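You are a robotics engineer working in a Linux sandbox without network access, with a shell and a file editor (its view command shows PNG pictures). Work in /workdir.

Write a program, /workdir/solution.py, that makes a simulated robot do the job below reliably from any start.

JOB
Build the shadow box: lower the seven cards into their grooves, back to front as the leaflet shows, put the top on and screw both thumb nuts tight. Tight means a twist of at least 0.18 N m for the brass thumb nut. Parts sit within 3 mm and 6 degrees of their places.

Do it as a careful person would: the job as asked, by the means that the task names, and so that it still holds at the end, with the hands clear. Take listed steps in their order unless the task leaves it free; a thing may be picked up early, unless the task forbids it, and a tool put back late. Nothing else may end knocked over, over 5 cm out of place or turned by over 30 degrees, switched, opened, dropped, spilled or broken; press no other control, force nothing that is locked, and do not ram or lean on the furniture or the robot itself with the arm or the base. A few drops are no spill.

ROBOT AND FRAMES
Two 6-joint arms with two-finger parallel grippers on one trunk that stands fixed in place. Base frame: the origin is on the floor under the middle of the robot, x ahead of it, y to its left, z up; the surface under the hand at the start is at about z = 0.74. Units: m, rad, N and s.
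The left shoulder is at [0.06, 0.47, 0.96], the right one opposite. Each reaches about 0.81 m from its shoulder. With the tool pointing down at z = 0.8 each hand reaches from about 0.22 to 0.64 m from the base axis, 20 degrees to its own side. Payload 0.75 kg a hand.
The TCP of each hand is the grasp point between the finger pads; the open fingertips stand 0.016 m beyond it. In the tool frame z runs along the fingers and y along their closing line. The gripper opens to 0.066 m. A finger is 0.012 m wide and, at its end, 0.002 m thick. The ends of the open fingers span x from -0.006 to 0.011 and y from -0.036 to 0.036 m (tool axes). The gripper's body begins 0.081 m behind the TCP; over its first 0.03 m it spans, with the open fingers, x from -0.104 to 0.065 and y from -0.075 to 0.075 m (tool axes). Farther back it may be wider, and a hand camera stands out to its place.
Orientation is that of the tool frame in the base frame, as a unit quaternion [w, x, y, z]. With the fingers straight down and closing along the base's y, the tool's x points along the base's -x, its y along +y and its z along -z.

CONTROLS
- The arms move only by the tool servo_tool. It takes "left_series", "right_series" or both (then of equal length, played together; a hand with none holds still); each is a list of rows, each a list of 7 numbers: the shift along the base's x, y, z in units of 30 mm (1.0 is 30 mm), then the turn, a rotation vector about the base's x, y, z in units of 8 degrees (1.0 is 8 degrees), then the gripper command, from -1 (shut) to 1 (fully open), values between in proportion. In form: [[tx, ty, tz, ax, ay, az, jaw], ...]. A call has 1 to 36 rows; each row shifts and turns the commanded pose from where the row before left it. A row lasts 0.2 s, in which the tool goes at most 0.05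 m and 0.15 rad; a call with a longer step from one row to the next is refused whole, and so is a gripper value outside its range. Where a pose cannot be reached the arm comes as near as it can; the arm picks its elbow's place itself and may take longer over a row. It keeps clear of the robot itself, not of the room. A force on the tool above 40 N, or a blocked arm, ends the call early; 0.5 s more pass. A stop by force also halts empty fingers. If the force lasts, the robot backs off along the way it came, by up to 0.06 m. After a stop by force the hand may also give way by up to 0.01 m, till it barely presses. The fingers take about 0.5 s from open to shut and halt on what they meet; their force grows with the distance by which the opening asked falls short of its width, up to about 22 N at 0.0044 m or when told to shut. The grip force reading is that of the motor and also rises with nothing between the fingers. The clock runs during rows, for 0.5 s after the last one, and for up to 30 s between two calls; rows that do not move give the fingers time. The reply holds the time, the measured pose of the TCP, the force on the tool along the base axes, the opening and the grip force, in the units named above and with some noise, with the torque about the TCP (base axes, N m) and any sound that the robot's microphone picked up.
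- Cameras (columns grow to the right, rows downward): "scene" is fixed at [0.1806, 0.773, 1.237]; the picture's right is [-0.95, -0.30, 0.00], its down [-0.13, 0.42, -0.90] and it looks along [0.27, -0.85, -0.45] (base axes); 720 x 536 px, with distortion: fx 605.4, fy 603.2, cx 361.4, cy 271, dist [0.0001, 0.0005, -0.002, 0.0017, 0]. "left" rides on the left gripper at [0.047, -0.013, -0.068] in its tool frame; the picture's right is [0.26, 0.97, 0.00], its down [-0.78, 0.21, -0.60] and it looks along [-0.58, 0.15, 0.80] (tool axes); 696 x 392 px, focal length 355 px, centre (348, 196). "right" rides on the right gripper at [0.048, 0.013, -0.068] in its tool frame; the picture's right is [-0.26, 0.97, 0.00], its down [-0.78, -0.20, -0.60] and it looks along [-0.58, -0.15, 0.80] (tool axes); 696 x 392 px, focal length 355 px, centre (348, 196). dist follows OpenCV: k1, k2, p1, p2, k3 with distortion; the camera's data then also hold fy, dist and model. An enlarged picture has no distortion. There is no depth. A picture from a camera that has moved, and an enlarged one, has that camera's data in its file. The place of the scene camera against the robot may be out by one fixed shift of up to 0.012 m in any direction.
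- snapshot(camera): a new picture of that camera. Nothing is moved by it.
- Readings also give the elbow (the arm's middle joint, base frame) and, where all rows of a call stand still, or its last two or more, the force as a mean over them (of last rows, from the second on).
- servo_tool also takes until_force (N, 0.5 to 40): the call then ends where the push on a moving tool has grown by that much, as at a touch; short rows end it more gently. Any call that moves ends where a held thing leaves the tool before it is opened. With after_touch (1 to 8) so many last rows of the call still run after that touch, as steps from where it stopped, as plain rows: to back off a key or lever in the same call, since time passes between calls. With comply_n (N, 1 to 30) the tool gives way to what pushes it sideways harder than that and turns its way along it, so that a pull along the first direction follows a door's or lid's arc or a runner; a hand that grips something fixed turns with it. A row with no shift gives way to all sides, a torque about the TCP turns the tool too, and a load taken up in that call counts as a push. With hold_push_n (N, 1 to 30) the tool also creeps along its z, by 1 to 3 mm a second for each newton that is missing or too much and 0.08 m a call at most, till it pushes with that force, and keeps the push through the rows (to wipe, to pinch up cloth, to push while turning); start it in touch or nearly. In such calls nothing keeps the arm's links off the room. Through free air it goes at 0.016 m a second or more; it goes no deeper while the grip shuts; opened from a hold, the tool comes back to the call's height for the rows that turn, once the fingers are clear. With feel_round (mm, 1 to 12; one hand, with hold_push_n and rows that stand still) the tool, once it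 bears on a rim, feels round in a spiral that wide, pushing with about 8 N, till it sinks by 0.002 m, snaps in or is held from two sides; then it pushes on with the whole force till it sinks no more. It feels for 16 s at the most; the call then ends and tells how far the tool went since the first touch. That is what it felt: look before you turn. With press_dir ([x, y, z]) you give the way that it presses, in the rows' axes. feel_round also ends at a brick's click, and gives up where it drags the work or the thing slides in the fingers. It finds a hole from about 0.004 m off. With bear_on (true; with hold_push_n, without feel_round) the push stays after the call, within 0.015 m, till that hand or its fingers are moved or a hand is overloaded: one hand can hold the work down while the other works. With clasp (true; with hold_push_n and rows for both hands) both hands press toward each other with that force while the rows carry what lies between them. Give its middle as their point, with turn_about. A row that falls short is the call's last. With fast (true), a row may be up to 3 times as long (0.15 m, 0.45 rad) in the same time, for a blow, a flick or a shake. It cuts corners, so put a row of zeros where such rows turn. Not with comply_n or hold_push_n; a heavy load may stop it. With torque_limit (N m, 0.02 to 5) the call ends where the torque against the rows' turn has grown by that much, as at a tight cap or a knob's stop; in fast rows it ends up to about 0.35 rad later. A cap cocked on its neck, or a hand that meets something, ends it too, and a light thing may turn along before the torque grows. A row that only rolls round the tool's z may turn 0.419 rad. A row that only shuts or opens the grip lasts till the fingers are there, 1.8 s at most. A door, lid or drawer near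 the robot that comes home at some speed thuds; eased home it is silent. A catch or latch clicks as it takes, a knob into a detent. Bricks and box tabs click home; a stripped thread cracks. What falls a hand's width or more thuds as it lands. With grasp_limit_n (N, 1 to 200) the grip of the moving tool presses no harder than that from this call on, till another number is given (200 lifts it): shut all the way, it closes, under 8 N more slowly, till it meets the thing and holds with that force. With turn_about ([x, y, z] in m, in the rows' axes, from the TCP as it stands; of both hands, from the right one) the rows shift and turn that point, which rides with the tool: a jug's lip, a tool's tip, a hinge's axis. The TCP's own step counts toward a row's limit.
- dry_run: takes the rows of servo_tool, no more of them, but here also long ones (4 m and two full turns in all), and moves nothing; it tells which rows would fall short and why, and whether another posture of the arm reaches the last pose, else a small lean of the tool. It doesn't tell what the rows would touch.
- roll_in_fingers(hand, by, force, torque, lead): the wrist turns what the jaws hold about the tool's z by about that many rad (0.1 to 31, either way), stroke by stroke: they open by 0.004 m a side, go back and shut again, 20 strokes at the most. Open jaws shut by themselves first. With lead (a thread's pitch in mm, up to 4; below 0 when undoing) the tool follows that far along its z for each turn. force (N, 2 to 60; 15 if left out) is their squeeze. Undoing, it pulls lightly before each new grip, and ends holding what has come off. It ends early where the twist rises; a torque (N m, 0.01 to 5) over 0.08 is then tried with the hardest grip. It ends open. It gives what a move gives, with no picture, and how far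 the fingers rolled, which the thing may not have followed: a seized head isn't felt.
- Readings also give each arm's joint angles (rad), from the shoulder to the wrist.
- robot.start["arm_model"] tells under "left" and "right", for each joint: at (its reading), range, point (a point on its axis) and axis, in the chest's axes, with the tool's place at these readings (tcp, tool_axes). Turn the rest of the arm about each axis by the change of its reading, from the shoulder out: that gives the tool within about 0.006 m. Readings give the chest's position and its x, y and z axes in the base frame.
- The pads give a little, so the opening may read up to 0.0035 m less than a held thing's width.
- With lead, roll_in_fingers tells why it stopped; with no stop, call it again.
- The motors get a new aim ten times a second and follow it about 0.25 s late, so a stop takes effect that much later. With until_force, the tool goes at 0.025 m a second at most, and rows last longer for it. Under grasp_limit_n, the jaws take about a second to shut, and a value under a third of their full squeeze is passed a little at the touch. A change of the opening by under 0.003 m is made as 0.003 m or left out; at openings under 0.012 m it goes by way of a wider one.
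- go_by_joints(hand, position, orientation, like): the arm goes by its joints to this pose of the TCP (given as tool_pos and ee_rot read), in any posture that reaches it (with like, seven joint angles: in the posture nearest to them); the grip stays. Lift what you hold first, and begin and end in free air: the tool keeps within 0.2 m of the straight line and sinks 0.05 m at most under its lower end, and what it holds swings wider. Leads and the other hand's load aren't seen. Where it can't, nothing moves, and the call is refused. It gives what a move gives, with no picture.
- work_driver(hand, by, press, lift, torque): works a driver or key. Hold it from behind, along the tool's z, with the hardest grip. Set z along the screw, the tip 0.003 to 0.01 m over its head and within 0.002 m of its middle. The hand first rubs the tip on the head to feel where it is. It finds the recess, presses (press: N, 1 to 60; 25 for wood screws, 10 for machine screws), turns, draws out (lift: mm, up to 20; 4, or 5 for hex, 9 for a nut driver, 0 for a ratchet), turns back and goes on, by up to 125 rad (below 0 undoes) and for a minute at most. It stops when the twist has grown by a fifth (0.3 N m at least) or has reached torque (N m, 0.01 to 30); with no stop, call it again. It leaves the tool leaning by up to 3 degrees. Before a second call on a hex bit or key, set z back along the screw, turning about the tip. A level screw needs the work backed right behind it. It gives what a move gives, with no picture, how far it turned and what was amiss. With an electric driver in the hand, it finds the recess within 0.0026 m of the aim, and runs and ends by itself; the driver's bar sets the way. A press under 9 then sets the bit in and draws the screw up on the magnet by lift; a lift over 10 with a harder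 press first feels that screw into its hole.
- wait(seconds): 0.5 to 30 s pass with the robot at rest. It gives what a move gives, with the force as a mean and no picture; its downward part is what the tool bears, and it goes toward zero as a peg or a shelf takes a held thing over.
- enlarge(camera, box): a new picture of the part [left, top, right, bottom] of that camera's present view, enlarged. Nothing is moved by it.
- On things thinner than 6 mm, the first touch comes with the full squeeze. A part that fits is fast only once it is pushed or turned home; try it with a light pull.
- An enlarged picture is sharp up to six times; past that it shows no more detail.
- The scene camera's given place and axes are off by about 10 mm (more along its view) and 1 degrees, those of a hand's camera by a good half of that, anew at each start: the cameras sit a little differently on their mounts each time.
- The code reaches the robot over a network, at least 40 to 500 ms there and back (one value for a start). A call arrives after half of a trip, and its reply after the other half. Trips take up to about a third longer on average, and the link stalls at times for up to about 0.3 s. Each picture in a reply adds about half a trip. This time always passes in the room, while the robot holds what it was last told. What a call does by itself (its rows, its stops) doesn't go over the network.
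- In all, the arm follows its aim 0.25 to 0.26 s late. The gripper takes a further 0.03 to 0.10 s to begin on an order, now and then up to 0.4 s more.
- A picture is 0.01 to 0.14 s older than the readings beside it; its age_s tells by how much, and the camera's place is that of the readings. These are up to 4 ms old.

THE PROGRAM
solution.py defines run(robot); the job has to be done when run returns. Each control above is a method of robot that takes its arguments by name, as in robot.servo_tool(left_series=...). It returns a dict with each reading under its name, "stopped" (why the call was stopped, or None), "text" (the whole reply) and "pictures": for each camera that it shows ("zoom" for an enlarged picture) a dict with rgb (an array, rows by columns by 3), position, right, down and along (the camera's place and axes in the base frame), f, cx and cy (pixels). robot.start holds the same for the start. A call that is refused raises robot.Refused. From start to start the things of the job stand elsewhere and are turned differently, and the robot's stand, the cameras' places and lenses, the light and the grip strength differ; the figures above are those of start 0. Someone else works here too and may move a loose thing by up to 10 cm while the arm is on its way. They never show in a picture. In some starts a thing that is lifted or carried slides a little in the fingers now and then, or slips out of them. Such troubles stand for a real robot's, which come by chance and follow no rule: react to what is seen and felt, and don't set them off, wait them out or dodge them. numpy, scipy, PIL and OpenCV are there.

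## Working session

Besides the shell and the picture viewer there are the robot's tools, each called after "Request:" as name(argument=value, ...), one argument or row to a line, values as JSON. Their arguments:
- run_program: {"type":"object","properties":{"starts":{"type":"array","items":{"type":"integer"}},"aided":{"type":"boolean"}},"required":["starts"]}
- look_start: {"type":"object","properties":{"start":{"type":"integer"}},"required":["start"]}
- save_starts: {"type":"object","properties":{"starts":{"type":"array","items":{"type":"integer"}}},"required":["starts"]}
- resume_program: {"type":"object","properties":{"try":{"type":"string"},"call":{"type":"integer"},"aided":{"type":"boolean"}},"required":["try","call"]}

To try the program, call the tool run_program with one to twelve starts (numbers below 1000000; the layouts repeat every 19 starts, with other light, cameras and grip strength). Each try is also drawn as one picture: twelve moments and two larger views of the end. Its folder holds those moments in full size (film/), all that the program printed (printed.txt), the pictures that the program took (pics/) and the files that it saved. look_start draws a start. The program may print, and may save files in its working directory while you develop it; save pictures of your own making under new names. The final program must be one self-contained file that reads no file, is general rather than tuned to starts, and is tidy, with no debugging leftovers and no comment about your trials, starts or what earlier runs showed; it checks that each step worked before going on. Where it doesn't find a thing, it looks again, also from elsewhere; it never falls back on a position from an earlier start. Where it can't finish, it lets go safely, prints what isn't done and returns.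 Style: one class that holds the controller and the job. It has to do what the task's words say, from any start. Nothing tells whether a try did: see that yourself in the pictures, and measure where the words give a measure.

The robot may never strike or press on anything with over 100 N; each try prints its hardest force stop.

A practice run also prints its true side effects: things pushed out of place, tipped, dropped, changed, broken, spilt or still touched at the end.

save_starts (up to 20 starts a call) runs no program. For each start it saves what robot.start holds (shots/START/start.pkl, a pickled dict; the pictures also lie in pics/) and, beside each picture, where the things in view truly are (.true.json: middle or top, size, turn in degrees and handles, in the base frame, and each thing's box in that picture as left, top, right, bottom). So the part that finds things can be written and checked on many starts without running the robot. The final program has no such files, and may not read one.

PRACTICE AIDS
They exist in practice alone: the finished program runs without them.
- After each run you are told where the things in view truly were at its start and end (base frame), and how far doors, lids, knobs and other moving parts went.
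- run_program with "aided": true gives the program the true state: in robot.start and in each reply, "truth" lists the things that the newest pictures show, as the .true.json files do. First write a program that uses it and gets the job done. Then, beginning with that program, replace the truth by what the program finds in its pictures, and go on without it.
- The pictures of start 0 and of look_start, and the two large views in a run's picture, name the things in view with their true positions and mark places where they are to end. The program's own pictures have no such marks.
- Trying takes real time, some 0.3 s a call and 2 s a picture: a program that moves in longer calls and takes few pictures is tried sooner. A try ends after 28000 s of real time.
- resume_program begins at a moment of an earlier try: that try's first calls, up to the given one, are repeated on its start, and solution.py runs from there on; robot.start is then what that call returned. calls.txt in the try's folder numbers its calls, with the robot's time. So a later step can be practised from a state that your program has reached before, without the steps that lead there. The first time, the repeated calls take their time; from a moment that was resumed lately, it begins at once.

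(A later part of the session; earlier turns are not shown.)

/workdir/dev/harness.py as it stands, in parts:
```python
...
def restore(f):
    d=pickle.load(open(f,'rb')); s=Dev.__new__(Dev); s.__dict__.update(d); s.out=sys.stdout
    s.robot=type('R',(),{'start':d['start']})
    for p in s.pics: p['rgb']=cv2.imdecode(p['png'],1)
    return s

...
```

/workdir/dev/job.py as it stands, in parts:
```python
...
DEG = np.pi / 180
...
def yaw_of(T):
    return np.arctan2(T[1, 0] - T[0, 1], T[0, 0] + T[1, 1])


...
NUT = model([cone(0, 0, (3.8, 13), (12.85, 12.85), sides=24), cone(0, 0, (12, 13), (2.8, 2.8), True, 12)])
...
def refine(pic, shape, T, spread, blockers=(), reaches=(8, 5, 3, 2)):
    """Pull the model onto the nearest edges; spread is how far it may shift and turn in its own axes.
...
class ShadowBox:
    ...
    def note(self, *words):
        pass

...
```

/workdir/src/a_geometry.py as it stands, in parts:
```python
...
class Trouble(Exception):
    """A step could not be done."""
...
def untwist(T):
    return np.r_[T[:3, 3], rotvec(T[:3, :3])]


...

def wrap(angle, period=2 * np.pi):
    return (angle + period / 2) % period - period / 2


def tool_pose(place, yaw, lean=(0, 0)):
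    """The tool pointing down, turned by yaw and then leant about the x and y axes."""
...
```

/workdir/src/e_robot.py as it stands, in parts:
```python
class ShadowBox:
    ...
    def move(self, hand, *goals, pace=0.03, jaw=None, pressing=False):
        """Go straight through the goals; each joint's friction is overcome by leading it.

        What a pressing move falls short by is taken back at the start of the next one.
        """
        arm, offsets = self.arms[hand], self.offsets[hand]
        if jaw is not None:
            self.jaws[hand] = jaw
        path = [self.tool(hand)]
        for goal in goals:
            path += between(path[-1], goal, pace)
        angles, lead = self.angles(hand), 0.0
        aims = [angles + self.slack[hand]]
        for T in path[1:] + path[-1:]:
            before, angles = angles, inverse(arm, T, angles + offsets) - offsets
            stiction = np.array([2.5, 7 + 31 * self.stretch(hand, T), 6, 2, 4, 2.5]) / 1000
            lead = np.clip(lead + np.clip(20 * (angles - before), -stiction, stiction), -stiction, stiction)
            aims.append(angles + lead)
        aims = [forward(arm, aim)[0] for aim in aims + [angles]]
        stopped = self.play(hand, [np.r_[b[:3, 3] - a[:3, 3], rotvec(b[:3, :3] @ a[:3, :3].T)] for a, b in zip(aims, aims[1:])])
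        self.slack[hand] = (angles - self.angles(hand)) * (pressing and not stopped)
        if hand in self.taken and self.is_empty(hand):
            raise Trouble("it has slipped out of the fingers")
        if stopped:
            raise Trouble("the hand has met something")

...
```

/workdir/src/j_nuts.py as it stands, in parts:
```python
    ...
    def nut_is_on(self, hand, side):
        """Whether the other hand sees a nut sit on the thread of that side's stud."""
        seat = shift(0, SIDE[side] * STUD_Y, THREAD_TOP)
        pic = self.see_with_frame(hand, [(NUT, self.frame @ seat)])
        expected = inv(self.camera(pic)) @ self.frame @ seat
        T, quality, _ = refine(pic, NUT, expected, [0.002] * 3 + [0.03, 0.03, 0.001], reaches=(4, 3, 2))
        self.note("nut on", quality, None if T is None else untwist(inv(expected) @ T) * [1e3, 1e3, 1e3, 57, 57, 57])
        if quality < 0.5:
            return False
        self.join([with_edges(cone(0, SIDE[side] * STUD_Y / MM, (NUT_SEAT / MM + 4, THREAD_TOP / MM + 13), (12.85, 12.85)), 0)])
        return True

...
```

Request:
run_program(
  starts=[171,172,173,176,177,180,181,182,183,184,186,187],
)

```text
start 171: the program ran to its end; ended at 782 s after 505 calls; force stops 0; side effects: none; picture: runs/042_start171/film.png
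truly, at the start (base frame, m): black tree card middle [0.46, -0.23, 0.787], turned -90.0 degrees; green meadow card middle [0.455, 0.145, 0.787], turned -90.0 degrees; teal pine wood card middle [0.58, -0.23, 0.787], turned -90.0 degrees; blue hill card middle [0.515, 0.145, 0.787], turned -90.0 degrees; purple mountain card middle [0.52, -0.23, 0.787], turned -90.0 degrees; pink cloud card middle [0.395, 0.145, 0.787], turned -90.0 degrees; yellow sun card middle [0.575, 0.145, 0.787], turned -90.0 degrees; oak top with a knob middle [0.477, 0.315, 0.766], turned 17.0 degrees; brass thumb nut middle [0.555, -0.35, 0.751], turned 90.0 degrees; brass thumb nut middle [0.495, -0.331, 0.751], turned 154.0 degrees; grooved oak frame middle [0.499, -0.04, 0.802], turned -90.0 degrees; shadow box project tray middle [0.48, -0.04, 0.75], turned -90.0 degrees
truly, at the end (base frame, m): black tree card middle [0.472, -0.04, 0.797], turned -90.0 degrees; green meadow card middle [0.482, -0.04, 0.797], turned -90.0 degrees; teal pine wood card middle [0.491, -0.039, 0.797], turned -90.0 degrees; oak top with a knob middle [0.499, -0.038, 0.851], turned -90.0 degrees; brass thumb nut middle [0.5, -0.106, 0.852], turned 71.0 degrees; brass thumb nut middle [0.499, 0.028, 0.852], turned 155.0 degrees; grooved oak frame middle [0.499, -0.039, 0.802], turned -90.0 degrees; shadow box project tray middle [0.48, -0.04, 0.75], turned -90.0 degrees
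The right nut is down and bore 0.32 N m.
The left nut is down and bore 0.29 N m.
The shadow box is built.

start 172: the program ran to its end; ended at 969 s after 569 calls; force stops 0; side effects: none; picture: runs/042_start172/film.png
truly, at the start (base frame, m): black tree card middle [0.51, -0.18, 0.787], turned -90.0 degrees; green meadow card middle [0.505, 0.195, 0.787], turned -90.0 degrees; teal pine wood card middle [0.63, -0.18, 0.787], turned -90.0 degrees; blue hill card middle [0.565, 0.195, 0.787], turned -90.0 degrees; purple mountain card middle [0.57, -0.18, 0.787], turned -90.0 degrees; pink cloud card middle [0.445, 0.195, 0.787], turned -90.0 degrees; yellow sun card middle [0.625, 0.195, 0.787], turned -90.0 degrees; oak top with a knob middle [0.505, 0.377, 0.767], turned -41.0 degrees; brass thumb nut middle [0.605, -0.3, 0.751], turned 90.0 degrees; brass thumb nut middle [0.535, -0.3, 0.751], turned 90.0 degrees; grooved oak frame middle [0.549, 0.01, 0.802], turned -90.0 degrees; shadow box project tray middle [0.53, 0.01, 0.75], turned -90.0 degrees
truly, at the end (base frame, m): black tree card middle [0.524, 0.009, 0.797], turned -91.0 degrees; green meadow card middle [0.533, 0.009, 0.797], turned -91.0 degrees; teal pine wood card middle [0.542, 0.008, 0.797], turned -91.0 degrees; oak top with a knob middle [0.552, 0.008, 0.851], turned -90.0 degrees; brass thumb nut middle [0.552, 0.075, 0.852], turned 99.0 degrees; brass thumb nut middle [0.551, -0.059, 0.852], turned 6.0 degrees; grooved oak frame middle [0.551, 0.008, 0.802], turned -91.0 degrees; shadow box project tray middle [0.53, 0.01, 0.75], turned -90.0 degrees
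Trouble with drawing the frame near: the hand has met something.
The right nut is down and bore 0.31 N m.
The left nut is down and bore 0.35 N m.
The shadow box is built.

start 173: the program ran to its end; ended at 970 s after 504 calls; force stops 0; side effects: none; picture: runs/042_start173/film.png
truly, at the start (base frame, m): black tree card middle [0.46, -0.18, 0.787], turned -90.0 degrees; green meadow card middle [0.455, 0.195, 0.787], turned -90.0 degrees; teal pine wood card middle [0.58, -0.18, 0.787], turned -90.0 degrees; blue hill card middle [0.515, 0.195, 0.787], turned -90.0 degrees; purple mountain card middle [0.52, -0.18, 0.787], turned -90.0 degrees; pink cloud card middle [0.395, 0.195, 0.787], turned -90.0 degrees; yellow sun card middle [0.575, 0.195, 0.787], turned -90.0 degrees; oak top with a knob middle [0.374, 0.352, 0.767], turned 17.0 degrees; brass thumb nut middle [0.555, -0.3, 0.751], turned 90.0 degrees; brass thumb nut middle [0.478, -0.32, 0.751], turned 27.0 degrees; grooved oak frame middle [0.5, 0.01, 0.802], turned -90.0 degrees; shadow box project tray middle [0.48, 0.01, 0.75], turned -90.0 degrees
truly, at the end (base frame, m): black tree card middle [0.472, 0.009, 0.797], turned -91.0 degrees; green meadow card middle [0.481, 0.009, 0.797], turned -91.0 degrees; teal pine wood card middle [0.49, 0.009, 0.797], turned -91.0 degrees; blue hill card middle [0.499, 0.009, 0.797], turned -91.0 degrees; oak top with a knob middle [0.499, 0.009, 0.851], turned -90.0 degrees; brass thumb nut middle [0.5, 0.076, 0.852], turned 112.0 degrees; brass thumb nut middle [0.498, -0.058, 0.852], turned -20.0 degrees; grooved oak frame middle [0.498, 0.009, 0.802], turned -91.0 degrees; shadow box project tray middle [0.48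, 0.01, 0.75], turned -90.0 degrees
Trouble with putting the top on: it does not lie on the frame.
The right nut is down and bore 0.31 N m.
The left nut is down and bore 0.30 N m.
The shadow box is built.

start 176: the program ran to its end; ended at 925 s after 515 calls; force stops 0; side effects: none; picture: runs/042_start176/film.png
truly, at the start (base frame, m): black tree card middle [0.46, -0.18, 0.787], turned -90.0 degrees; green meadow card middle [0.455, 0.195, 0.787], turned -90.0 degrees; teal pine wood card middle [0.58, -0.18, 0.787], turned -90.0 degrees; blue hill card middle [0.515, 0.195, 0.787], turned -90.0 degrees; purple mountain card middle [0.52, -0.18, 0.787], turned -90.0 degrees; pink cloud card middle [0.395, 0.195, 0.787], turned -90.0 degrees; yellow sun card middle [0.575, 0.195, 0.787], turned -90.0 degrees; oak top with a knob middle [0.552, 0.403, 0.767], turned -144.0 degrees; brass thumb nut middle [0.555, -0.3, 0.751], turned 90.0 degrees; brass thumb nut middle [0.485, -0.3, 0.751], turned 90.0 degrees; grooved oak frame middle [0.5, 0.01, 0.802], turned -90.0 degrees; shadow box project tray middle [0.48, 0.01, 0.75], turned -90.0 degrees
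truly, at the end (base frame, m): black tree card middle [0.471, 0.009, 0.797], turned -90.0 degrees; green meadow card middle [0.481, 0.009, 0.797], turned -90.0 degrees; teal pine wood card middle [0.49, 0.009, 0.797], turned -90.0 degrees; oak top with a knob middle [0.499, 0.009, 0.851], turned -90.0 degrees; brass thumb nut middle [0.499, -0.058, 0.852], turned 53.0 degrees; brass thumb nut middle [0.499, 0.076, 0.852], turned 109.0 degrees; grooved oak frame middle [0.498, 0.009, 0.802], turned -90.0 degrees; shadow box project tray middle [0.48, 0.01, 0.75], turned -90.0 degrees
Trouble with putting the right nut on: the fingers missed it.
The right nut is down and bore 0.31 N m.
The left nut is down and bore 0.33 N m.
The shadow box is built.

start 177: the program ran to its end; ended at 756 s after 414 calls; force stops 0; side effects: none; picture: runs/042_start177/film.png
truly, at the start (base frame, m): black tree card middle [0.36, -0.18, 0.787], turned -90.0 degrees; green meadow card middle [0.355, 0.195, 0.787], turned -90.0 degrees; teal pine wood card middle [0.48, -0.18, 0.787], turned -90.0 degrees; blue hill card middle [0.415, 0.195, 0.787], turned -90.0 degrees; purple mountain card middle [0.42, -0.18, 0.787], turned -90.0 degrees; pink cloud card middle [0.295, 0.195, 0.787], turned -90.0 degrees; yellow sun card middle [0.475, 0.195, 0.787], turned -90.0 degrees; oak top with a knob middle [0.431, 0.401, 0.767], turned 107.0 degrees; brass thumb nut middle [0.455, -0.3, 0.751], turned 90.0 degrees; brass thumb nut middle [0.385, -0.3, 0.751], turned 90.0 degrees; grooved oak frame middle [0.399, 0.01, 0.802], turned -90.0 degrees; shadow box project tray middle [0.38, 0.01, 0.75], turned -90.0 degrees; shadow box leaflet middle [0.708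, 0.052, 0.873], turned -95.0 degrees
truly, at the end (base frame, m): black tree card middle [0.368, 0.011, 0.797], turned -97.0 degrees; green meadow card middle [0.377, 0.01, 0.797], turned -97.0 degrees; teal pine wood card middle [0.386, 0.009, 0.797], turned -97.0 degrees; oak top with a knob middle [0.394, 0.009, 0.851], turned 83.0 degrees; brass thumb nut middle [0.403, 0.074, 0.852], turned 110.0 degrees; brass thumb nut middle [0.387, -0.059, 0.852], turned 64.0 degrees; grooved oak frame middle [0.394, 0.008, 0.802], turned -97.0 degrees; shadow box project tray middle [0.38, 0.01, 0.75], turned -90.0 degrees
The right nut is down and bore 0.31 N m.
The left nut is down and bore 0.31 N m.
The shadow box is built.

start 180: the program ran to its end; ended at 743 s after 491 calls; force stops 0; side effects: none; picture: runs/042_start180/film.png
truly, at the start (base frame, m): black tree card middle [0.46, -0.18, 0.787], turned -90.0 degrees; green meadow card middle [0.455, 0.195, 0.787], turned -90.0 degrees; teal pine wood card middle [0.58, -0.18, 0.787], turned -90.0 degrees; blue hill card middle [0.515, 0.195, 0.787], turned -90.0 degrees; purple mountain card middle [0.52, -0.18, 0.787], turned -90.0 degrees; pink cloud card middle [0.395, 0.195, 0.787], turned -90.0 degrees; yellow sun card middle [0.575, 0.195, 0.787], turned -90.0 degrees; oak top with a knob middle [0.406, 0.357, 0.764], turned -112.0 degrees; brass thumb nut middle [0.555, -0.3, 0.751], turned 90.0 degrees; brass thumb nut middle [0.473, -0.295, 0.751], turned -164.0 degrees; grooved oak frame middle [0.499, 0.01, 0.802], turned -90.0 degrees; shadow box project tray middle [0.48, 0.01, 0.75], turned -90.0 degrees
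truly, at the end (base frame, m): black tree card middle [0.473, 0.009, 0.797], turned -90.0 degrees; green meadow card middle [0.481, 0.01, 0.797], turned -90.0 degrees; teal pine wood card middle [0.49, 0.01, 0.797], turned -90.0 degrees; oak top with a knob middle [0.499, 0.01, 0.851], turned -90.0 degrees; brass thumb nut middle [0.499, -0.058, 0.852], turned 50.0 degrees; brass thumb nut middle [0.5, 0.076, 0.852], turned -168.0 degrees; grooved oak frame middle [0.499, 0.009, 0.802], turned -90.0 degrees; shadow box project tray middle [0.48, 0.01, 0.75], turned -90.0 degrees
The right nut is down and bore 0.33 N m.
The left nut is down and bore 0.35 N m.
The shadow box is built.

start 181: the program ran to its end; ended at 894 s after 539 calls; force stops 0; side effects: none; picture: runs/042_start181/film.png
truly, at the start (base frame, m): black tree card middle [0.51, -0.18, 0.787], turned -90.0 degrees; green meadow card middle [0.505, 0.195, 0.787], turned -90.0 degrees; teal pine wood card middle [0.63, -0.18, 0.787], turned -90.0 degrees; blue hill card middle [0.565, 0.195, 0.787], turned -90.0 degrees; purple mountain card middle [0.57, -0.18, 0.787], turned -90.0 degrees; pink cloud card middle [0.445, 0.195, 0.787], turned -90.0 degrees; yellow sun card middle [0.625, 0.195, 0.787], turned -90.0 degrees; oak top with a knob middle [0.477, 0.325, 0.763], turned 2.0 degrees; brass thumb nut middle [0.588, -0.32, 0.751], turned 67.0 degrees; brass thumb nut middle [0.535, -0.3, 0.751], turned 90.0 degrees; grooved oak frame middle [0.55, 0.01, 0.802], turned -90.0 degrees; shadow box project tray middle [0.53, 0.01, 0.75], turned -90.0 degrees
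truly, at the end (base frame, m): black tree card middle [0.523, 0.008, 0.797], turned -90.0 degrees; green meadow card middle [0.532, 0.008, 0.797], turned -91.0 degrees; teal pine wood card middle [0.541, 0.008, 0.797], turned -90.0 degrees; oak top with a knob middle [0.55, 0.008, 0.851], turned -90.0 degrees; brass thumb nut middle [0.55, 0.074, 0.852], turned 62.0 degrees; brass thumb nut middle [0.549, -0.06, 0.852], turned 42.0 degrees; grooved oak frame middle [0.549, 0.007, 0.802], turned -91.0 degrees; shadow box project tray middle [0.53, 0.01, 0.75], turned -90.0 degrees
Trouble with putting the top on: it is not where it was seen.
Trouble with putting the top on: it has slipped out of the fingers.
The right nut is down and bore 0.30 N m.
The left nut is down and bore 0.30 N m.
The shadow box is built.

start 182: the program ran to its end; ended at 898 s after 499 calls; force stops 0; side effects: none; picture: runs/042_start182/film.png
truly, at the start (base frame, m): black tree card middle [0.41, -0.28, 0.787], turned -90.0 degrees; green meadow card middle [0.405, 0.095, 0.787], turned -90.0 degrees; teal pine wood card middle [0.53, -0.28, 0.787], turned -90.0 degrees; blue hill card middle [0.465, 0.095, 0.787], turned -90.0 degrees; purple mountain card middle [0.47, -0.28, 0.787], turned -90.0 degrees; pink cloud card middle [0.345, 0.095, 0.787], turned -90.0 degrees; yellow sun card middle [0.525, 0.095, 0.787], turned -90.0 degrees; oak top with a knob middle [0.413, 0.274, 0.766], turned 100.0 degrees; brass thumb nut middle [0.505, -0.4, 0.751], turned 90.0 degrees; brass thumb nut middle [0.435, -0.4, 0.751], turned 90.0 degrees; grooved oak frame middle [0.45, -0.09, 0.802], turned -90.0 degrees; shadow box project tray middle [0.43,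 -0.09, 0.75], turned -90.0 degrees; shadow box leaflet middle [0.746, 0.015, 0.873], turned -89.0 degrees
truly, at the end (base frame, m): black tree card middle [0.423, -0.09, 0.797], turned -90.0 degrees; green meadow card middle [0.432, -0.09, 0.797], turned -89.0 degrees; teal pine wood card middle [0.441, -0.09, 0.797], turned -89.0 degrees; oak top with a knob middle [0.45, -0.088, 0.851], turned 91.0 degrees; brass thumb nut middle [0.45, -0.022, 0.852], turned 48.0 degrees; brass thumb nut middle [0.451, -0.156, 0.852], turned 72.0 degrees; grooved oak frame middle [0.45, -0.089, 0.802], turned -89.0 degrees; shadow box project tray middle [0.43, -0.09, 0.75], turned -90.0 degrees
Trouble with putting the right nut on: the fingers missed it.
The right nut is down and bore 0.25 N m.
The left nut is down and bore 0.31 N m.
The shadow box is built.

start 183: the program ran to its end; ended at 785 s after 488 calls; force stops 0; side effects: none; picture: runs/042_start183/film.png
truly, at the start (base frame, m): black tree card middle [0.46, -0.18, 0.787], turned -90.0 degrees; green meadow card middle [0.455, 0.195, 0.787], turned -90.0 degrees; teal pine wood card middle [0.58, -0.18, 0.787], turned -90.0 degrees; blue hill card middle [0.515, 0.195, 0.787], turned -90.0 degrees; purple mountain card middle [0.52, -0.18, 0.787], turned -90.0 degrees; pink cloud card middle [0.395, 0.195, 0.787], turned -90.0 degrees; yellow sun card middle [0.575, 0.195, 0.787], turned -90.0 degrees; oak top with a knob middle [0.406, 0.353, 0.766], turned -6.0 degrees; brass thumb nut middle [0.555, -0.3, 0.751], turned 90.0 degrees; brass thumb nut middle [0.485, -0.3, 0.751], turned 90.0 degrees; grooved oak frame middle [0.499, 0.01, 0.802], turned -90.0 degrees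; shadow box project tray middle [0.48, 0.01, 0.75], turned -90.0 degrees
truly, at the end (base frame, m): black tree card middle [0.474, 0.009, 0.797], turned -90.0 degrees; green meadow card middle [0.483, 0.01, 0.797], turned -90.0 degrees; teal pine wood card middle [0.492, 0.009, 0.797], turned -90.0 degrees; oak top with a knob middle [0.501, 0.01, 0.851], turned -90.0 degrees; brass thumb nut middle [0.501, -0.058, 0.852], turned 57.0 degrees; brass thumb nut middle [0.501, 0.076, 0.852], turned 93.0 degrees; grooved oak frame middle [0.5, 0.009, 0.802], turned -90.0 degrees; shadow box project tray middle [0.48, 0.01, 0.75], turned -90.0 degrees
The right nut is down and bore 0.34 N m.
The left nut is down and bore 0.31 N m.
The shadow box is built.

start 184: the program ran to its end; ended at 896 s after 533 calls; force stops 0; side effects: none; picture: runs/042_start184/film.png
truly, at the start (base frame, m): black tree card middle [0.41, -0.18, 0.787], turned -90.0 degrees; green meadow card middle [0.405, 0.195, 0.787], turned -90.0 degrees; teal pine wood card middle [0.53, -0.18, 0.787], turned -90.0 degrees; blue hill card middle [0.465, 0.195, 0.787], turned -90.0 degrees; purple mountain card middle [0.47, -0.18, 0.787], turned -90.0 degrees; pink cloud card middle [0.345, 0.195, 0.787], turned -90.0 degrees; yellow sun card middle [0.525, 0.195, 0.787], turned -90.0 degrees; oak top with a knob middle [0.465, 0.363, 0.766], turned -63.0 degrees; brass thumb nut middle [0.498, -0.28, 0.751], turned 155.0 degrees; brass thumb nut middle [0.439, -0.284, 0.751], turned -98.0 degrees; grooved oak frame middle [0.449, 0.01, 0.802], turned -90.0 degrees; shadow box project tray middle [0.43, 0.01, 0.75], turned -90.0 degrees
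truly, at the end (base frame, m): black tree card middle [0.403, -0.003, 0.797], turned -94.0 degrees; green meadow card middle [0.411, -0.003, 0.797], turned -94.0 degrees; teal pine wood card middle [0.421, -0.004, 0.797], turned -94.0 degrees; oak top with a knob middle [0.429, -0.004, 0.851], turned -94.0 degrees; brass thumb nut middle [0.434, 0.062, 0.852], turned 152.0 degrees; brass thumb nut middle [0.425, -0.072, 0.852], turned -123.0 degrees; grooved oak frame middle [0.429, -0.005, 0.802], turned -94.0 degrees; shadow box project tray middle [0.43, 0.01, 0.75], turned -90.0 degrees
Trouble with putting the left nut on: the nut is not at the fingers.
The right nut is down and bore 0.31 N m.
The left nut is down and bore 0.31 N m.
The shadow box is built.

start 186: the program ran to its end; ended at 892 s after 494 calls; force stops 0; side effects: none; picture: runs/042_start186/film.png
truly, at the start (base frame, m): black tree card middle [0.51, -0.23, 0.787], turned -90.0 degrees; green meadow card middle [0.505, 0.145, 0.787], turned -90.0 degrees; teal pine wood card middle [0.63, -0.23, 0.787], turned -90.0 degrees; blue hill card middle [0.565, 0.145, 0.787], turned -90.0 degrees; purple mountain card middle [0.57, -0.23, 0.787], turned -90.0 degrees; pink cloud card middle [0.445, 0.145, 0.787], turned -90.0 degrees; yellow sun card middle [0.625, 0.145, 0.787], turned -90.0 degrees; oak top with a knob middle [0.494, 0.358, 0.767], turned 73.0 degrees; brass thumb nut middle [0.605, -0.35, 0.751], turned 90.0 degrees; brass thumb nut middle [0.535, -0.35, 0.751], turned 90.0 degrees; grooved oak frame middle [0.55, -0.04, 0.802], turned -90.0 degrees; shadow box project tray middle [0.53, -0.04, 0.75], turned -90.0 degrees
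truly, at the end (base frame, m): black tree card middle [0.523, -0.039, 0.797], turned -90.0 degrees; green meadow card middle [0.532, -0.039, 0.797], turned -90.0 degrees; teal pine wood card middle [0.541, -0.039, 0.797], turned -90.0 degrees; oak top with a knob middle [0.549, -0.037, 0.851], turned 90.0 degrees; brass thumb nut middle [0.551, -0.105, 0.852], turned 42.0 degrees; brass thumb nut middle [0.55, 0.029, 0.852], turned 112.0 degrees; grooved oak frame middle [0.55, -0.038, 0.802], turned -89.0 degrees; shadow box project tray middle [0.53, -0.04, 0.75], turned -90.0 degrees
The right nut is down and bore 0.32 N m.
The left nut is down and bore 0.31 N m.
The shadow box is built.

start 187: the program ran to its end; ended at 814 s after 482 calls; force stops 0; side effects: none; picture: runs/042_start187/film.png
truly, at the start (base frame, m): black tree card middle [0.51, -0.18, 0.787], turned -90.0 degrees; green meadow card middle [0.505, 0.195, 0.787], turned -90.0 degrees; teal pine wood card middle [0.63, -0.18, 0.787], turned -90.0 degrees; blue hill card middle [0.565, 0.195, 0.787], turned -90.0 degrees; purple mountain card middle [0.57, -0.18, 0.787], turned -90.0 degrees; pink cloud card middle [0.445, 0.195, 0.787], turned -90.0 degrees; yellow sun card middle [0.625, 0.195, 0.787], turned -90.0 degrees; oak top with a knob middle [0.513, 0.4, 0.767], turned -153.0 degrees; brass thumb nut middle [0.613, -0.295, 0.751], turned 72.0 degrees; brass thumb nut middle [0.535, -0.3, 0.751], turned 90.0 degrees; grooved oak frame middle [0.55, 0.01, 0.802], turned -90.0 degrees
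truly, at the end (base frame, m): black tree card middle [0.522, 0.008, 0.797], turned -91.0 degrees; green meadow card middle [0.531, 0.008, 0.797], turned -91.0 degrees; teal pine wood card middle [0.54, 0.008, 0.797], turned -91.0 degrees; oak top with a knob middle [0.549, 0.008, 0.851], turned 90.0 degrees; brass thumb nut middle [0.549, -0.059, 0.852], turned 44.0 degrees; brass thumb nut middle [0.55, 0.075, 0.852], turned 104.0 degrees; grooved oak frame middle [0.549, 0.008, 0.802], turned -90.0 degrees; shadow box project tray middle [0.53, 0.01, 0.75], turned -90.0 degrees
The right nut is down and bore 0.27 N m.
The left nut is down and bore 0.31 N m.
The shadow box is built.
```

```bash
cd /workdir && python3 dev/rep.py 042 | grep -E '==|!!|tighten' | cut -c1-200; for s in 172 173 176 182; do echo "--- $s"; grep -B9 -m1 TROUBLE runs/042_start$s/log.txt | cut -c1-260; done
```

```text
== 042_start171 505 782.4 DU
256 tightening the right nut     n=120 Fz   2 q 0.82 box 0.58 strokes 13 h -0.179 twist 0.194 0.235 0.264 0.302 0.292 0.342 G 21.1
376 tightening the left nut      n=112 Fz   4 q 0.81 box 0.63 strokes 11 h 0.568 twist 0.197 0.242 0.231 0.285 0.302 0.248 0.209 0.242 0.255 G 21.1
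== 042_start172 569 969.2 DU
      !!  32  60.8    servo_tool STOP stopped in row 10 (left hand): the held thing left the tool; the commanded pose is now the measured one ['stopped in row 10 (left hand): the held thing left the t
      !!  32  60.8 TROUBLE drawing the frame near the hand has met something
308 tightening the right nut     n=114 Fz   2 q 0.79 box 0.65 strokes 12 h 0.03 twist 0.143 0.191 0.192 0.32 0.3 G 25.6
422 tightening the left nut      n=129 Fz   3 q 0.74 box 0.95 strokes 12 h 1.11 twist 0.195 0.255 0.206 0.226 0.167 0.145 0.087 0.115 0.054 0.195 0.289 0.259 0.313 0.377 G 26.2
== 042_start173 504 969.7 DU
      !! 204 404.3 TROUBLE putting the top on it does not lie on the frame
266 tightening the right nut     n=118 Fz   3 q 0.84 box 0.62 strokes 12 h 0.435 twist 0.152 0.17 0.238 0.21 0.26 0.299 0.259 0.3 0.32 G 33.6
384 tightening the left nut      n=102 Fz   2 q 0.80 box 0.75 strokes 11 h 0.885 twist 0.194 0.186 0.319 0.181 0.277 0.328 G 32.9
== 042_start176 515 924.6 DU
      !! 249 457.8 TROUBLE putting the right nut on the fingers missed it
286 tightening the right nut     n=110 Fz   2 q 0.75 box 0.60 strokes 12 h 0.257 twist 0.16 0.21 0.274 0.233 0.338 0.292 G 31.1
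396 tightening the left nut      n=101 Fz   3 q 0.75 box 0.80 strokes 11 h 0.741 twist 0.261 0.236 0.265 0.288 0.371 G 31.0
== 042_start177 414 755.8 DU
241 tightening the right nut     n= 89 Fz   3 q 0.74 box 0.63 strokes 13 h 0.452 twist 0.171 0.166 0.201 0.228 0.226 0.262 0.279 0.306 0.309 G 24.9
330 tightening the left nut      n= 82 Fz   1 q 0.79 box 0.94 strokes 11 h 0.796 twist 0.159 0.198 0.213 0.268 0.234 0.301 0.321 G 25.6
== 042_start180 491 742.6 DU
250 tightening the right nut     n=114 Fz   3 q 0.76 box 0.63 strokes 12 h -0.266 twist 0.154 0.21 0.241 0.247 0.281 0.312 0.351 G 33.3
364 tightening the left nut      n=109 Fz   2 q 0.79 box 0.75 strokes 11 h 0.927 twist 0.229 0.239 0.285 0.257 0.335 0.363 G 33.4
== 042_start181 539 893.8 DU
      !! 191 334.1 TROUBLE putting the top on it is not where it was seen
      !! 214 376.2    servo_tool STOP stopped in row 5 (left hand): the held thing left the tool; the commanded pose is now the measured one ['stopped in row 5 (left hand): the held thing left the too
      !! 214 376.2 TROUBLE putting the top on it has slipped out of the fingers
306 tightening the right nut     n=112 Fz   2 q 0.75 box 0.70 strokes 12 h 0.21 twist 0.137 0.216 0.234 0.204 0.243 0.297 0.235 0.305 0.301 G 22.1
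418 tightening the left nut      n=105 Fz   4 q 0.74 box 0.95 strokes 11 h 0.961 twist 0.167 0.235 0.216 0.272 0.331 G 22.0
== 042_start182 499 897.9 DU
      !! 268 474.8 TROUBLE putting the right nut on the fingers missed it
307 tightening the right nut     n= 73 Fz   1 q 0.81 box 0.58 strokes 12 h -0.856 twist 0.17 0.229 0.189 0.26 0.231 0.23 0.241 0.239 0.137 G 27.6
380 tightening the left nut      n=104 Fz   3 q 0.75 box 0.69 strokes 11 h 1.26 twist 0.17 0.239 0.218 0.233 0.262 0.279 0.313 0.309 G 27.3
== 042_start183 488 784.6 DU
258 tightening the right nut     n=119 Fz   2 q 0.80 box 0.63 strokes 12 h -0.642 twist 0.233 0.27 0.313 0.372 G 32.9
377 tightening the left nut      n= 94 Fz   2 q 0.86 box 0.72 strokes 11 h 0.392 twist 0.25 0.246 0.302 0.312 G 33.2
== 042_start184 533 895.9 DU
      !! 227 388.9 TROUBLE putting the left nut on the nut is not at the fingers
355 tightening the right nut     n= 75 Fz   2 q 0.77 box 0.68 strokes 12 h 0.417 twist 0.164 0.234 0.226 0.263 0.276 0.341 G 33.3
430 tightening the left nut      n=101 Fz   2 q 0.80 box 0.97 strokes 11 h 1.263 twist 0.193 0.212 0.242 0.264 0.32 0.299 G 33.1
== 042_start186 494 892.2 DU
256 tightening the right nut     n=112 Fz   2 q 0.78 box 0.62 strokes 12 h -0.136 twist 0.156 0.202 0.244 0.253 0.313 0.333 G 33.4
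368 tightening the left nut      n=110 Fz   3 q 0.81 box 0.94 strokes 11 h 0.749 twist 0.171 0.209 0.278 0.275 0.289 0.337 G 33.0
== 042_start187 482 813.9 DU
261 tightening the right nut     n= 96 Fz   2 q 0.80 box 0.66 strokes 12 h 1.053 twist 0.116 0.175 0.148 0.2 0.211 0.26 0.26 0.251 0.292 G 26.3
357 tightening the left nut      n=110 Fz   3 q 0.79 box 0.83 strokes 11 h 1.004 twist 0.189 0.198 0.261 0.22 0.269 0.308 0.307 G 26.1
--- 172
 24  47.1 frame 0.822 [-0.02  0.89 -0.22  0.08  0.02  0.06]
 25  49.3   mv left [552.  74. 858.] [ -0.  -0. -28.] err [ 0.5 -0.4 -0.9] 0.3deg st 0.567 F [5.8, -5.0, 0.1] op 0.0399
 26  51.0   mv left [552.  74. 838.] [ -0.  -0. -28.] err [-1.1  1.7  0.8] 0.2deg st 0.565 F [1.3, -0.4, -0.9] op 0.0399
 27  52.3   mv left [552.  74. 838.] [ -0.  -0. -28.] err [-0.5  0.2 -1.8] 0.4deg st 0.565 F [4.9, -5.3, -0.7] op 0.0399
 28  53.7   mv left [552.  74. 838.] [ -0.  -0. -28.] err [-0.1 -0.  -2.2] 0.3deg st 0.565 F [5.9, -4.4, -1.5] op 0.0399
 29  55.0   mv left [552.  74. 838.] [ -0.  -0. -28.] err [-0.6 -0.8 -0.6] 0.3deg st 0.565 F [5.6, -5.4, -1.7] op 0.0399
 30  56.2 grip 0.019 25.8
 31  57.8   mv left [551.  73. 848.] [ -0.   0. -28.] err [ 0.1  0.1 -3.8] 0.6deg st 0.566 F [-0.7, 0.2, -5.0] op 0.0192
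 32  60.8    servo_tool STOP stopped in row 10 (left hand): the held thing left the tool; the commanded pose is now the measured one ['stopped in row 10 (left hand): the held thing left the tool; the commanded pose is now the measured one']
 32  60.8 TROUBLE drawing the frame near the hand has met something
--- 173
198 396.5   mv left [424.   6. 891.] [-43.  -7.  -7.] err [ 0.1 -0.8  1.3] 0.1deg st 0.571 F [6.7, -8.0, 0.6] op 0.0204
198 396.5 off [0.14 0.78 0.08 0.78]
199 398.4   mv left [424.   6. 875.] [-43.  -7.  -7.] err [-0.8  0.7 -0.1] 0.1deg st 0.568 F [5.6, -5.7, 0.4] op 0.0204
200 398.4 frame 0.772 [-0.    0.46 -0.36  0.02 -0.07  0.01]
200 398.4 top 0.873 [ -0.62   0.36 103.74  -0.32  -0.01   0.03] moved [ 0.08  0.11 -0.55 -0.19 -0.15  0.01]
201 401.0   mv left [424.   6. 867.] [-43.  -7.  -7.] err [-0.8  0.1  0.8] 0.2deg st 0.567 F [-0.4, 1.0, -1.8] op 0.0204
203 404.3   mv left [423.   6. 918.] [-43.  -7.  -7.] err [ 0.1 -1.4  0.9] 0.4deg st 0.577 F [7.5, -10.4, 1.3] op 0.0395
204 404.3 frame 0.604 [ 0.97 -1.88 -3.38 -0.87 -0.1  -0.89]
204 404.3 top on 0.873 [-2.75  0.19  4.97 -0.86  0.22  3.1 ]
204 404.3 TROUBLE putting the top on it does not lie on the frame
--- 176
240 441.5 STEP putting the right nut on
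241 446.0   mv right [ 372. -293.  970.] [5. 7. 6.] err [ 5.6  4.6 21. ] 1.8deg st 0.421 F [6.2, 2.6, 2.8] op 0.066
242 446.0 find nut 0.633 [ 555.47 -292.05  742.53   -0.      0.01   -0.  ]
243 448.4   mv right [ 442. -292.  970.] [5. 7. 6.] err [-6.3 -2.4 -5.2] 1.1deg st 0.478 F [-7.4, -2.8, -5.1] op 0.066
244 448.4 find nut 0.751 [ 555.24 -291.95  742.42   -0.      0.     -0.  ]
245 452.4   mv right [ 559. -293.  809.] [-15.   0.   0.] err [-2.7 -2.1 -3.5] 0.5deg st 0.532 F [3.8, 1.4, -0.1] op 0.066
246 452.4 nut 0.797 [-1.34  0.03  0.68 -0.03  0.28  0.  ] [ 3.16  2.86 62.3 ] in frame [ 119.64 -295.23   -0.47]
247 454.5   mv right [ 558. -293.  785.] [-15.   0.   0.] err [-1.1  0.4 -1.5] 0.2deg st 0.529 F [-10.7, -3.4, -1.7] op 0.0422
248 456.1   mv right [ 558. -293.  765.] [-15.   0.   0.] err [ 0.8 -0.5 -0. ] 0.4deg st 0.528 F [1.3, 0.5, -1.1] op 0.0422
249 457.8 TROUBLE putting the right nut on the fingers missed it
--- 182
259 459.4 STEP putting the right nut on
260 464.0   mv right [ 390. -399.  971.] [5. 7. 6.] err [ 0.5  2.5 13.6] 1.4deg st 0.410 F [-5.3, -1.2, -0.6] op 0.0661
261 464.0 find nut 0.81 [ 434.01 -400.05  743.88   -0.     -0.     -0.  ]
262 466.3   mv right [ 320. -400.  971.] [5. 7. 6.] err [2.2 0.7 0.3] 0.2deg st 0.352 F [0.9, 0.8, 0.2] op 0.0661
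263 466.3 find nut 0.902 [ 434.37 -400.01  743.83   -0.      0.     -0.  ]
264 470.2   mv right [ 438. -401.  810.] [-15.   0.   0.] err [-5.3 -2.7 -5.6] 0.8deg st 0.388 F [1.5, 1.6, -0.1] op 0.0661
265 470.2 nut 0.9 [-1.26  0.3   1.32 -0.11  0.25 -0.  ] [-0.07  4.34 59.52] in frame [  87.16 -342.08   -0.44]
266 472.1   mv right [ 437. -401.  787.] [-15.   0.   0.] err [-0.8 -1.4 -0.9] 0.3deg st 0.384 F [-2.7, -0.5, -1.1] op 0.042
267 473.6   mv right [ 437. -401.  767.] [-15.   0.   0.] err [-0.   1.2  0.3] 0.2deg st 0.383 F [2.0, -0.2, -2.0] op 0.042
268 474.8 TROUBLE putting the right nut on the fingers missed it
```

```bash
cd /workdir && for s in 176 182; do echo "--- $s"; grep -A22 -m1 TROUBLE runs/042_start$s/log.txt | grep -E "find|nut|grip" | cut -c1-160; done; echo; cat > /tmp/t4.py <<'EOF'
import sys; sys.path.insert(0,'/workdir/dev')
from harness import *
for st in sys.argv[1:]:
    s=restore('/workdir/runs/%s/log.pkl'%st); L=open('/workdir/runs/%s/log.txt'%st).read().split('\n')
    steps=[(int(l.split()[0]),l.split('STEP ')[1]) for l in L if ' STEP ' in l]; last=None
    for p in s.pics:
        if p['frame'] is None: continue
        v=np.r_[p['frame'][:2,3]*1e3,yaw_of(p['frame'])/DEG]
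        if last is None or np.abs(v-last)[:2].max()>3.5 or abs(v-last)[2]>1.2:
            print(st,p['call'],[n for c,n in steps if c<p['call']][-1],v); last=v
EOF
python3 /tmp/t4.py 042_start177 042_start184 041_start158
```

```text
--- 176
249 457.8 TROUBLE putting the right nut on the fingers missed it
249 457.8 STEP putting the right nut on
258 467.4 nut on 0.155 [-0.3  -0.15  0.12 -0.06 -0.24 -0.  ]
260 472.6 find nut 0 None
262 476.2 find nut 0.63 [ 483.82 -310.35  742.68   -0.     -0.     -0.  ]
264 478.7 find nut 0.693 [ 484.79 -310.5   742.45   -0.      0.     -0.  ]
267 486.5 nut 0.85 [-1.36  0.01  0.64 -0.17  0.37 -0.  ] [-0.52  2.78 61.02] in frame [  49.34 -312.44   -0.54]
270 491.3 grip 0.023 31.5
--- 182
268 474.8 TROUBLE putting the right nut on the fingers missed it
268 474.8 STEP putting the right nut on
277 484.1 nut on 0.25 [ 1.06  0.51 -0.02 -0.04  0.14 -0.  ]
279 489.1 find nut 0 None
281 492.7 find nut 0.737 [ 350.14 -352.26  743.9     0.     -0.      0.  ]
283 495.2 find nut 0.884 [ 350.73 -352.83  743.82   -0.      0.     -0.  ]
286 502.9 nut 0.865 [-1.42  0.48  0.84  0.05 -0.06 -0.  ] [ 2.51  1.98 62.18] in frame [   3.19 -295.24   -1.44]
290 509.2 grip 0.024 27.1

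042_start177 11 finding the parts [396.2   12.36  -0.19]
042_start177 89 putting the blue card in [392.52  10.04  -0.26]
042_start177 175 putting the top on [388.06   8.46   1.36]
042_start177 212 putting the left nut on [386.25  12.15   1.41]
042_start177 257 tightening the right nut [387.35  12.52   0.07]
042_start177 286 tightening the right nut [388.07  10.69  -1.52]
042_start177 315 tightening the right nut [384.01   9.96  -3.06]
042_start177 366 tightening the left nut [385.57  10.46  -4.29]
042_start177 381 tightening the left nut [388.39  10.1   -5.72]
042_start184 11 finding the parts [449.47   9.43   0.04]
042_start184 38 drawing the frame near [434.79  -2.84  -0.17]
042_start184 81 putting the purple card in [431.11   2.42  -0.37]
042_start184 168 putting the black card in [428.66  -1.56  -0.61]
042_start184 199 putting the top on [425.03  -5.32   0.4 ]
042_start184 386 tightening the right nut [425.91  -5.68  -1.5 ]
042_start184 451 tightening the left nut [426.82  -5.39  -2.97]
041_start158 11 finding the parts [395.96  12.12  -0.16]
041_start158 43 putting the pink card in [392.29  16.14   0.08]
041_start158 88 putting the blue card in [390.59  11.62  -0.39]
041_start158 133 putting the green card in [389.28   8.1    0.48]
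041_start158 176 putting the top on [386.87   6.24   2.05]
041_start158 304 tightening the right nut [385.59   8.48   0.8 ]
041_start158 369 tightening the right nut [383.64   8.19  -0.78]
041_start158 417 tightening the left nut [387.64   6.47  -2.45]
```

```bash
cd /workdir && python3 - <<'EOF'
def sub(f,a,b):
    s=open(f).read(); assert s.count(a)==1,(f,a,s.count(a)); open(f,'w').write(s.replace(a,b))
sub('src/a_geometry.py','''def wrap(angle, period=2 * np.pi):
    return (angle + period / 2) % period - period / 2


''','')
sub('src/j_nuts.py','''T, quality, _ = refine(pic, NUT, expected, [0.002] * 3 + [0.03, 0.03, 0.001], reaches=(4, 3, 2))
        self.note("nut on", quality, None if T is None else untwist(inv(expected) @ T) * [1e3, 1e3, 1e3, 57, 57, 57])''','''_, quality, _ = refine(pic, NUT, expected, [0.002] * 3 + [0.03, 0.03, 0.001], reaches=(4, 3, 2))
        self.note("nut on", quality)''')
sub('src/e_robot.py','raise Trouble("the hand has met something")','raise Trouble(stopped)')
EOF
python3 dev/final.py; awk 'length>125{print FILENAME":"FNR": "length": "$0}' src/*.py | grep -v "self.note" | grep -v '"moved"' | cut -c1-230
```

```text
1355 lines
src/b_models.py:79: 128:         finger = loft(rectangle((-1.2, 8.8), s * (half + np.array([0.1, 1.75])), 16), rectangle(x, s * (half + np.array(y)), z))
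src/c_fit.py:60: 128:         inner, outer = (sample(pic["paint"], pixels[:, None] + (steps[2:-2, None] + d) * normals[:, None]) for d in (-2.5, 2.5))
src/c_fit.py:143: 136:         found = max(found, fit(pic, shape, [T @ slip for slip in slips], *arguments, likeliest=13, **options), key=lambda item: item[1])
src/e_robot.py:62: 130:         rows = [[*(step[:3] / 0.03).tolist(), *(step[3:] / (8 * DEG)).tolist(), 2 * self.jaws[hand] / OPEN - 1] for step in steps]
src/e_robot.py:90: 128:         stopped = self.play(hand, [np.r_[b[:3, 3] - a[:3, 3], rotvec(b[:3, :3] @ a[:3, :3].T)] for a, b in zip(aims, aims[1:])])
src/e_robot.py:186: 128:         axes = np.transpose([along, across, np.cross(along, across)]) @ [own_along, own_across, np.cross(own_along, own_across)]
src/f_find.py:74: 134:         misjudged = [pose(middle * 0.6 * step, rotmat(unit(middle) * roll * DEG)) @ expected for step in steps for roll in (-3, 0, 3)]
src/f_find.py:120: 129:         """Look for a loose part: on the box if it may have fallen there, where it was last seen, and then all over the table."""
src/f_find.py:151: 132:             apart = [(project(pic, apply(inv(self.camera(pic)) @ self.frame, corners)) - project(pic, apply(T, corners))) / pic["f"]
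src/f_find.py:206: 129:         pics = [self.view(hand, apply(self.frame, [0.01, side * 0.19, 0.05]), 8, 52, 0.33) for hand, side in SIDE.items()] + pics
src/g_frame.py:22: 131:         goal = self.reachable(hand, self.viewpoint(hand, apply(self.frame, [0, 0, 0.118]), -SIDE[hand] * 58 * DEG, 28 * DEG, 0.28))
src/g_frame.py:52: 127:         return min(places, key=lambda place: 20 * max(self.stud_stretch(place) - 0.562, 0) + norm((place - self.frame)[:2, 3]))
src/h_cards.py:12: 137:         seen, quality = self.fit_standing(painted(self.look(hand), colour), CARD, guesses, 0.015, [0.01, 0.01, 0.001, 0.003, 0.02, 0.05])
src/h_cards.py:36: 128:         T, quality = fit_held(painted(pic, colour), CARD, tool @ held, slips, 0.05 * pic["f"], [0.01] * 3 + [0.1] * 3, blockers)
src/i_top.py:6: 140:         return (max(self.stretch(hand, T) - 0.56, 0) / 0.02) ** 4 + ((SIDE[hand] * yaw / DEG - 20) / 80) ** 4 + (norm(lean) / DEG / 30) ** 2
src/i_top.py:15: 146:         """The grip on a round part that suits its place and one of its goals best. Returns the part's pose in the tool's frame, and that goal."""
src/i_top.py:33: 138:         slips = [pivot(KNOB, np.array([x, y, z]) @ held[:3, :3] * DEG) for x in (-6, 0, 6) for y in range(-24, 25, 6) for z in (-6, 0, 6)]
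src/j_nuts.py:7: 131:         T, quality = fit_held(pic, NUT, inv(eye) @ guess, slips, 0.1 * pic["f"], [0.01, 0.01, 0.01, 0.06, 0.06, 0.001], slide=True)
src/j_nuts.py:22: 130:         T, quality, _ = fit(pic, self.shape, [back @ self.frame], 0.08 * pic["f"], [0.005] * 3 + [0.01] * 3, blockers, slide=True)
src/j_nuts.py:41: 128:         self.join([with_edges(cone(0, SIDE[side] * STUD_Y / MM, (NUT_SEAT / MM + 4, THREAD_TOP / MM + 13), (12.85, 12.85)), 0)])
src/j_nuts.py:114: 129:         """Bring the fingers round the nut, just over the top and with the wrist's axis on the stud. Returns the nut's height."""
src/j_nuts.py:117: 132:             nut = self.tool(hand) @ self.measure_nut_and_stud(hand, inv(self.tool(hand)) @ self.frame @ seat @ shift(z=0.003), hand)
```

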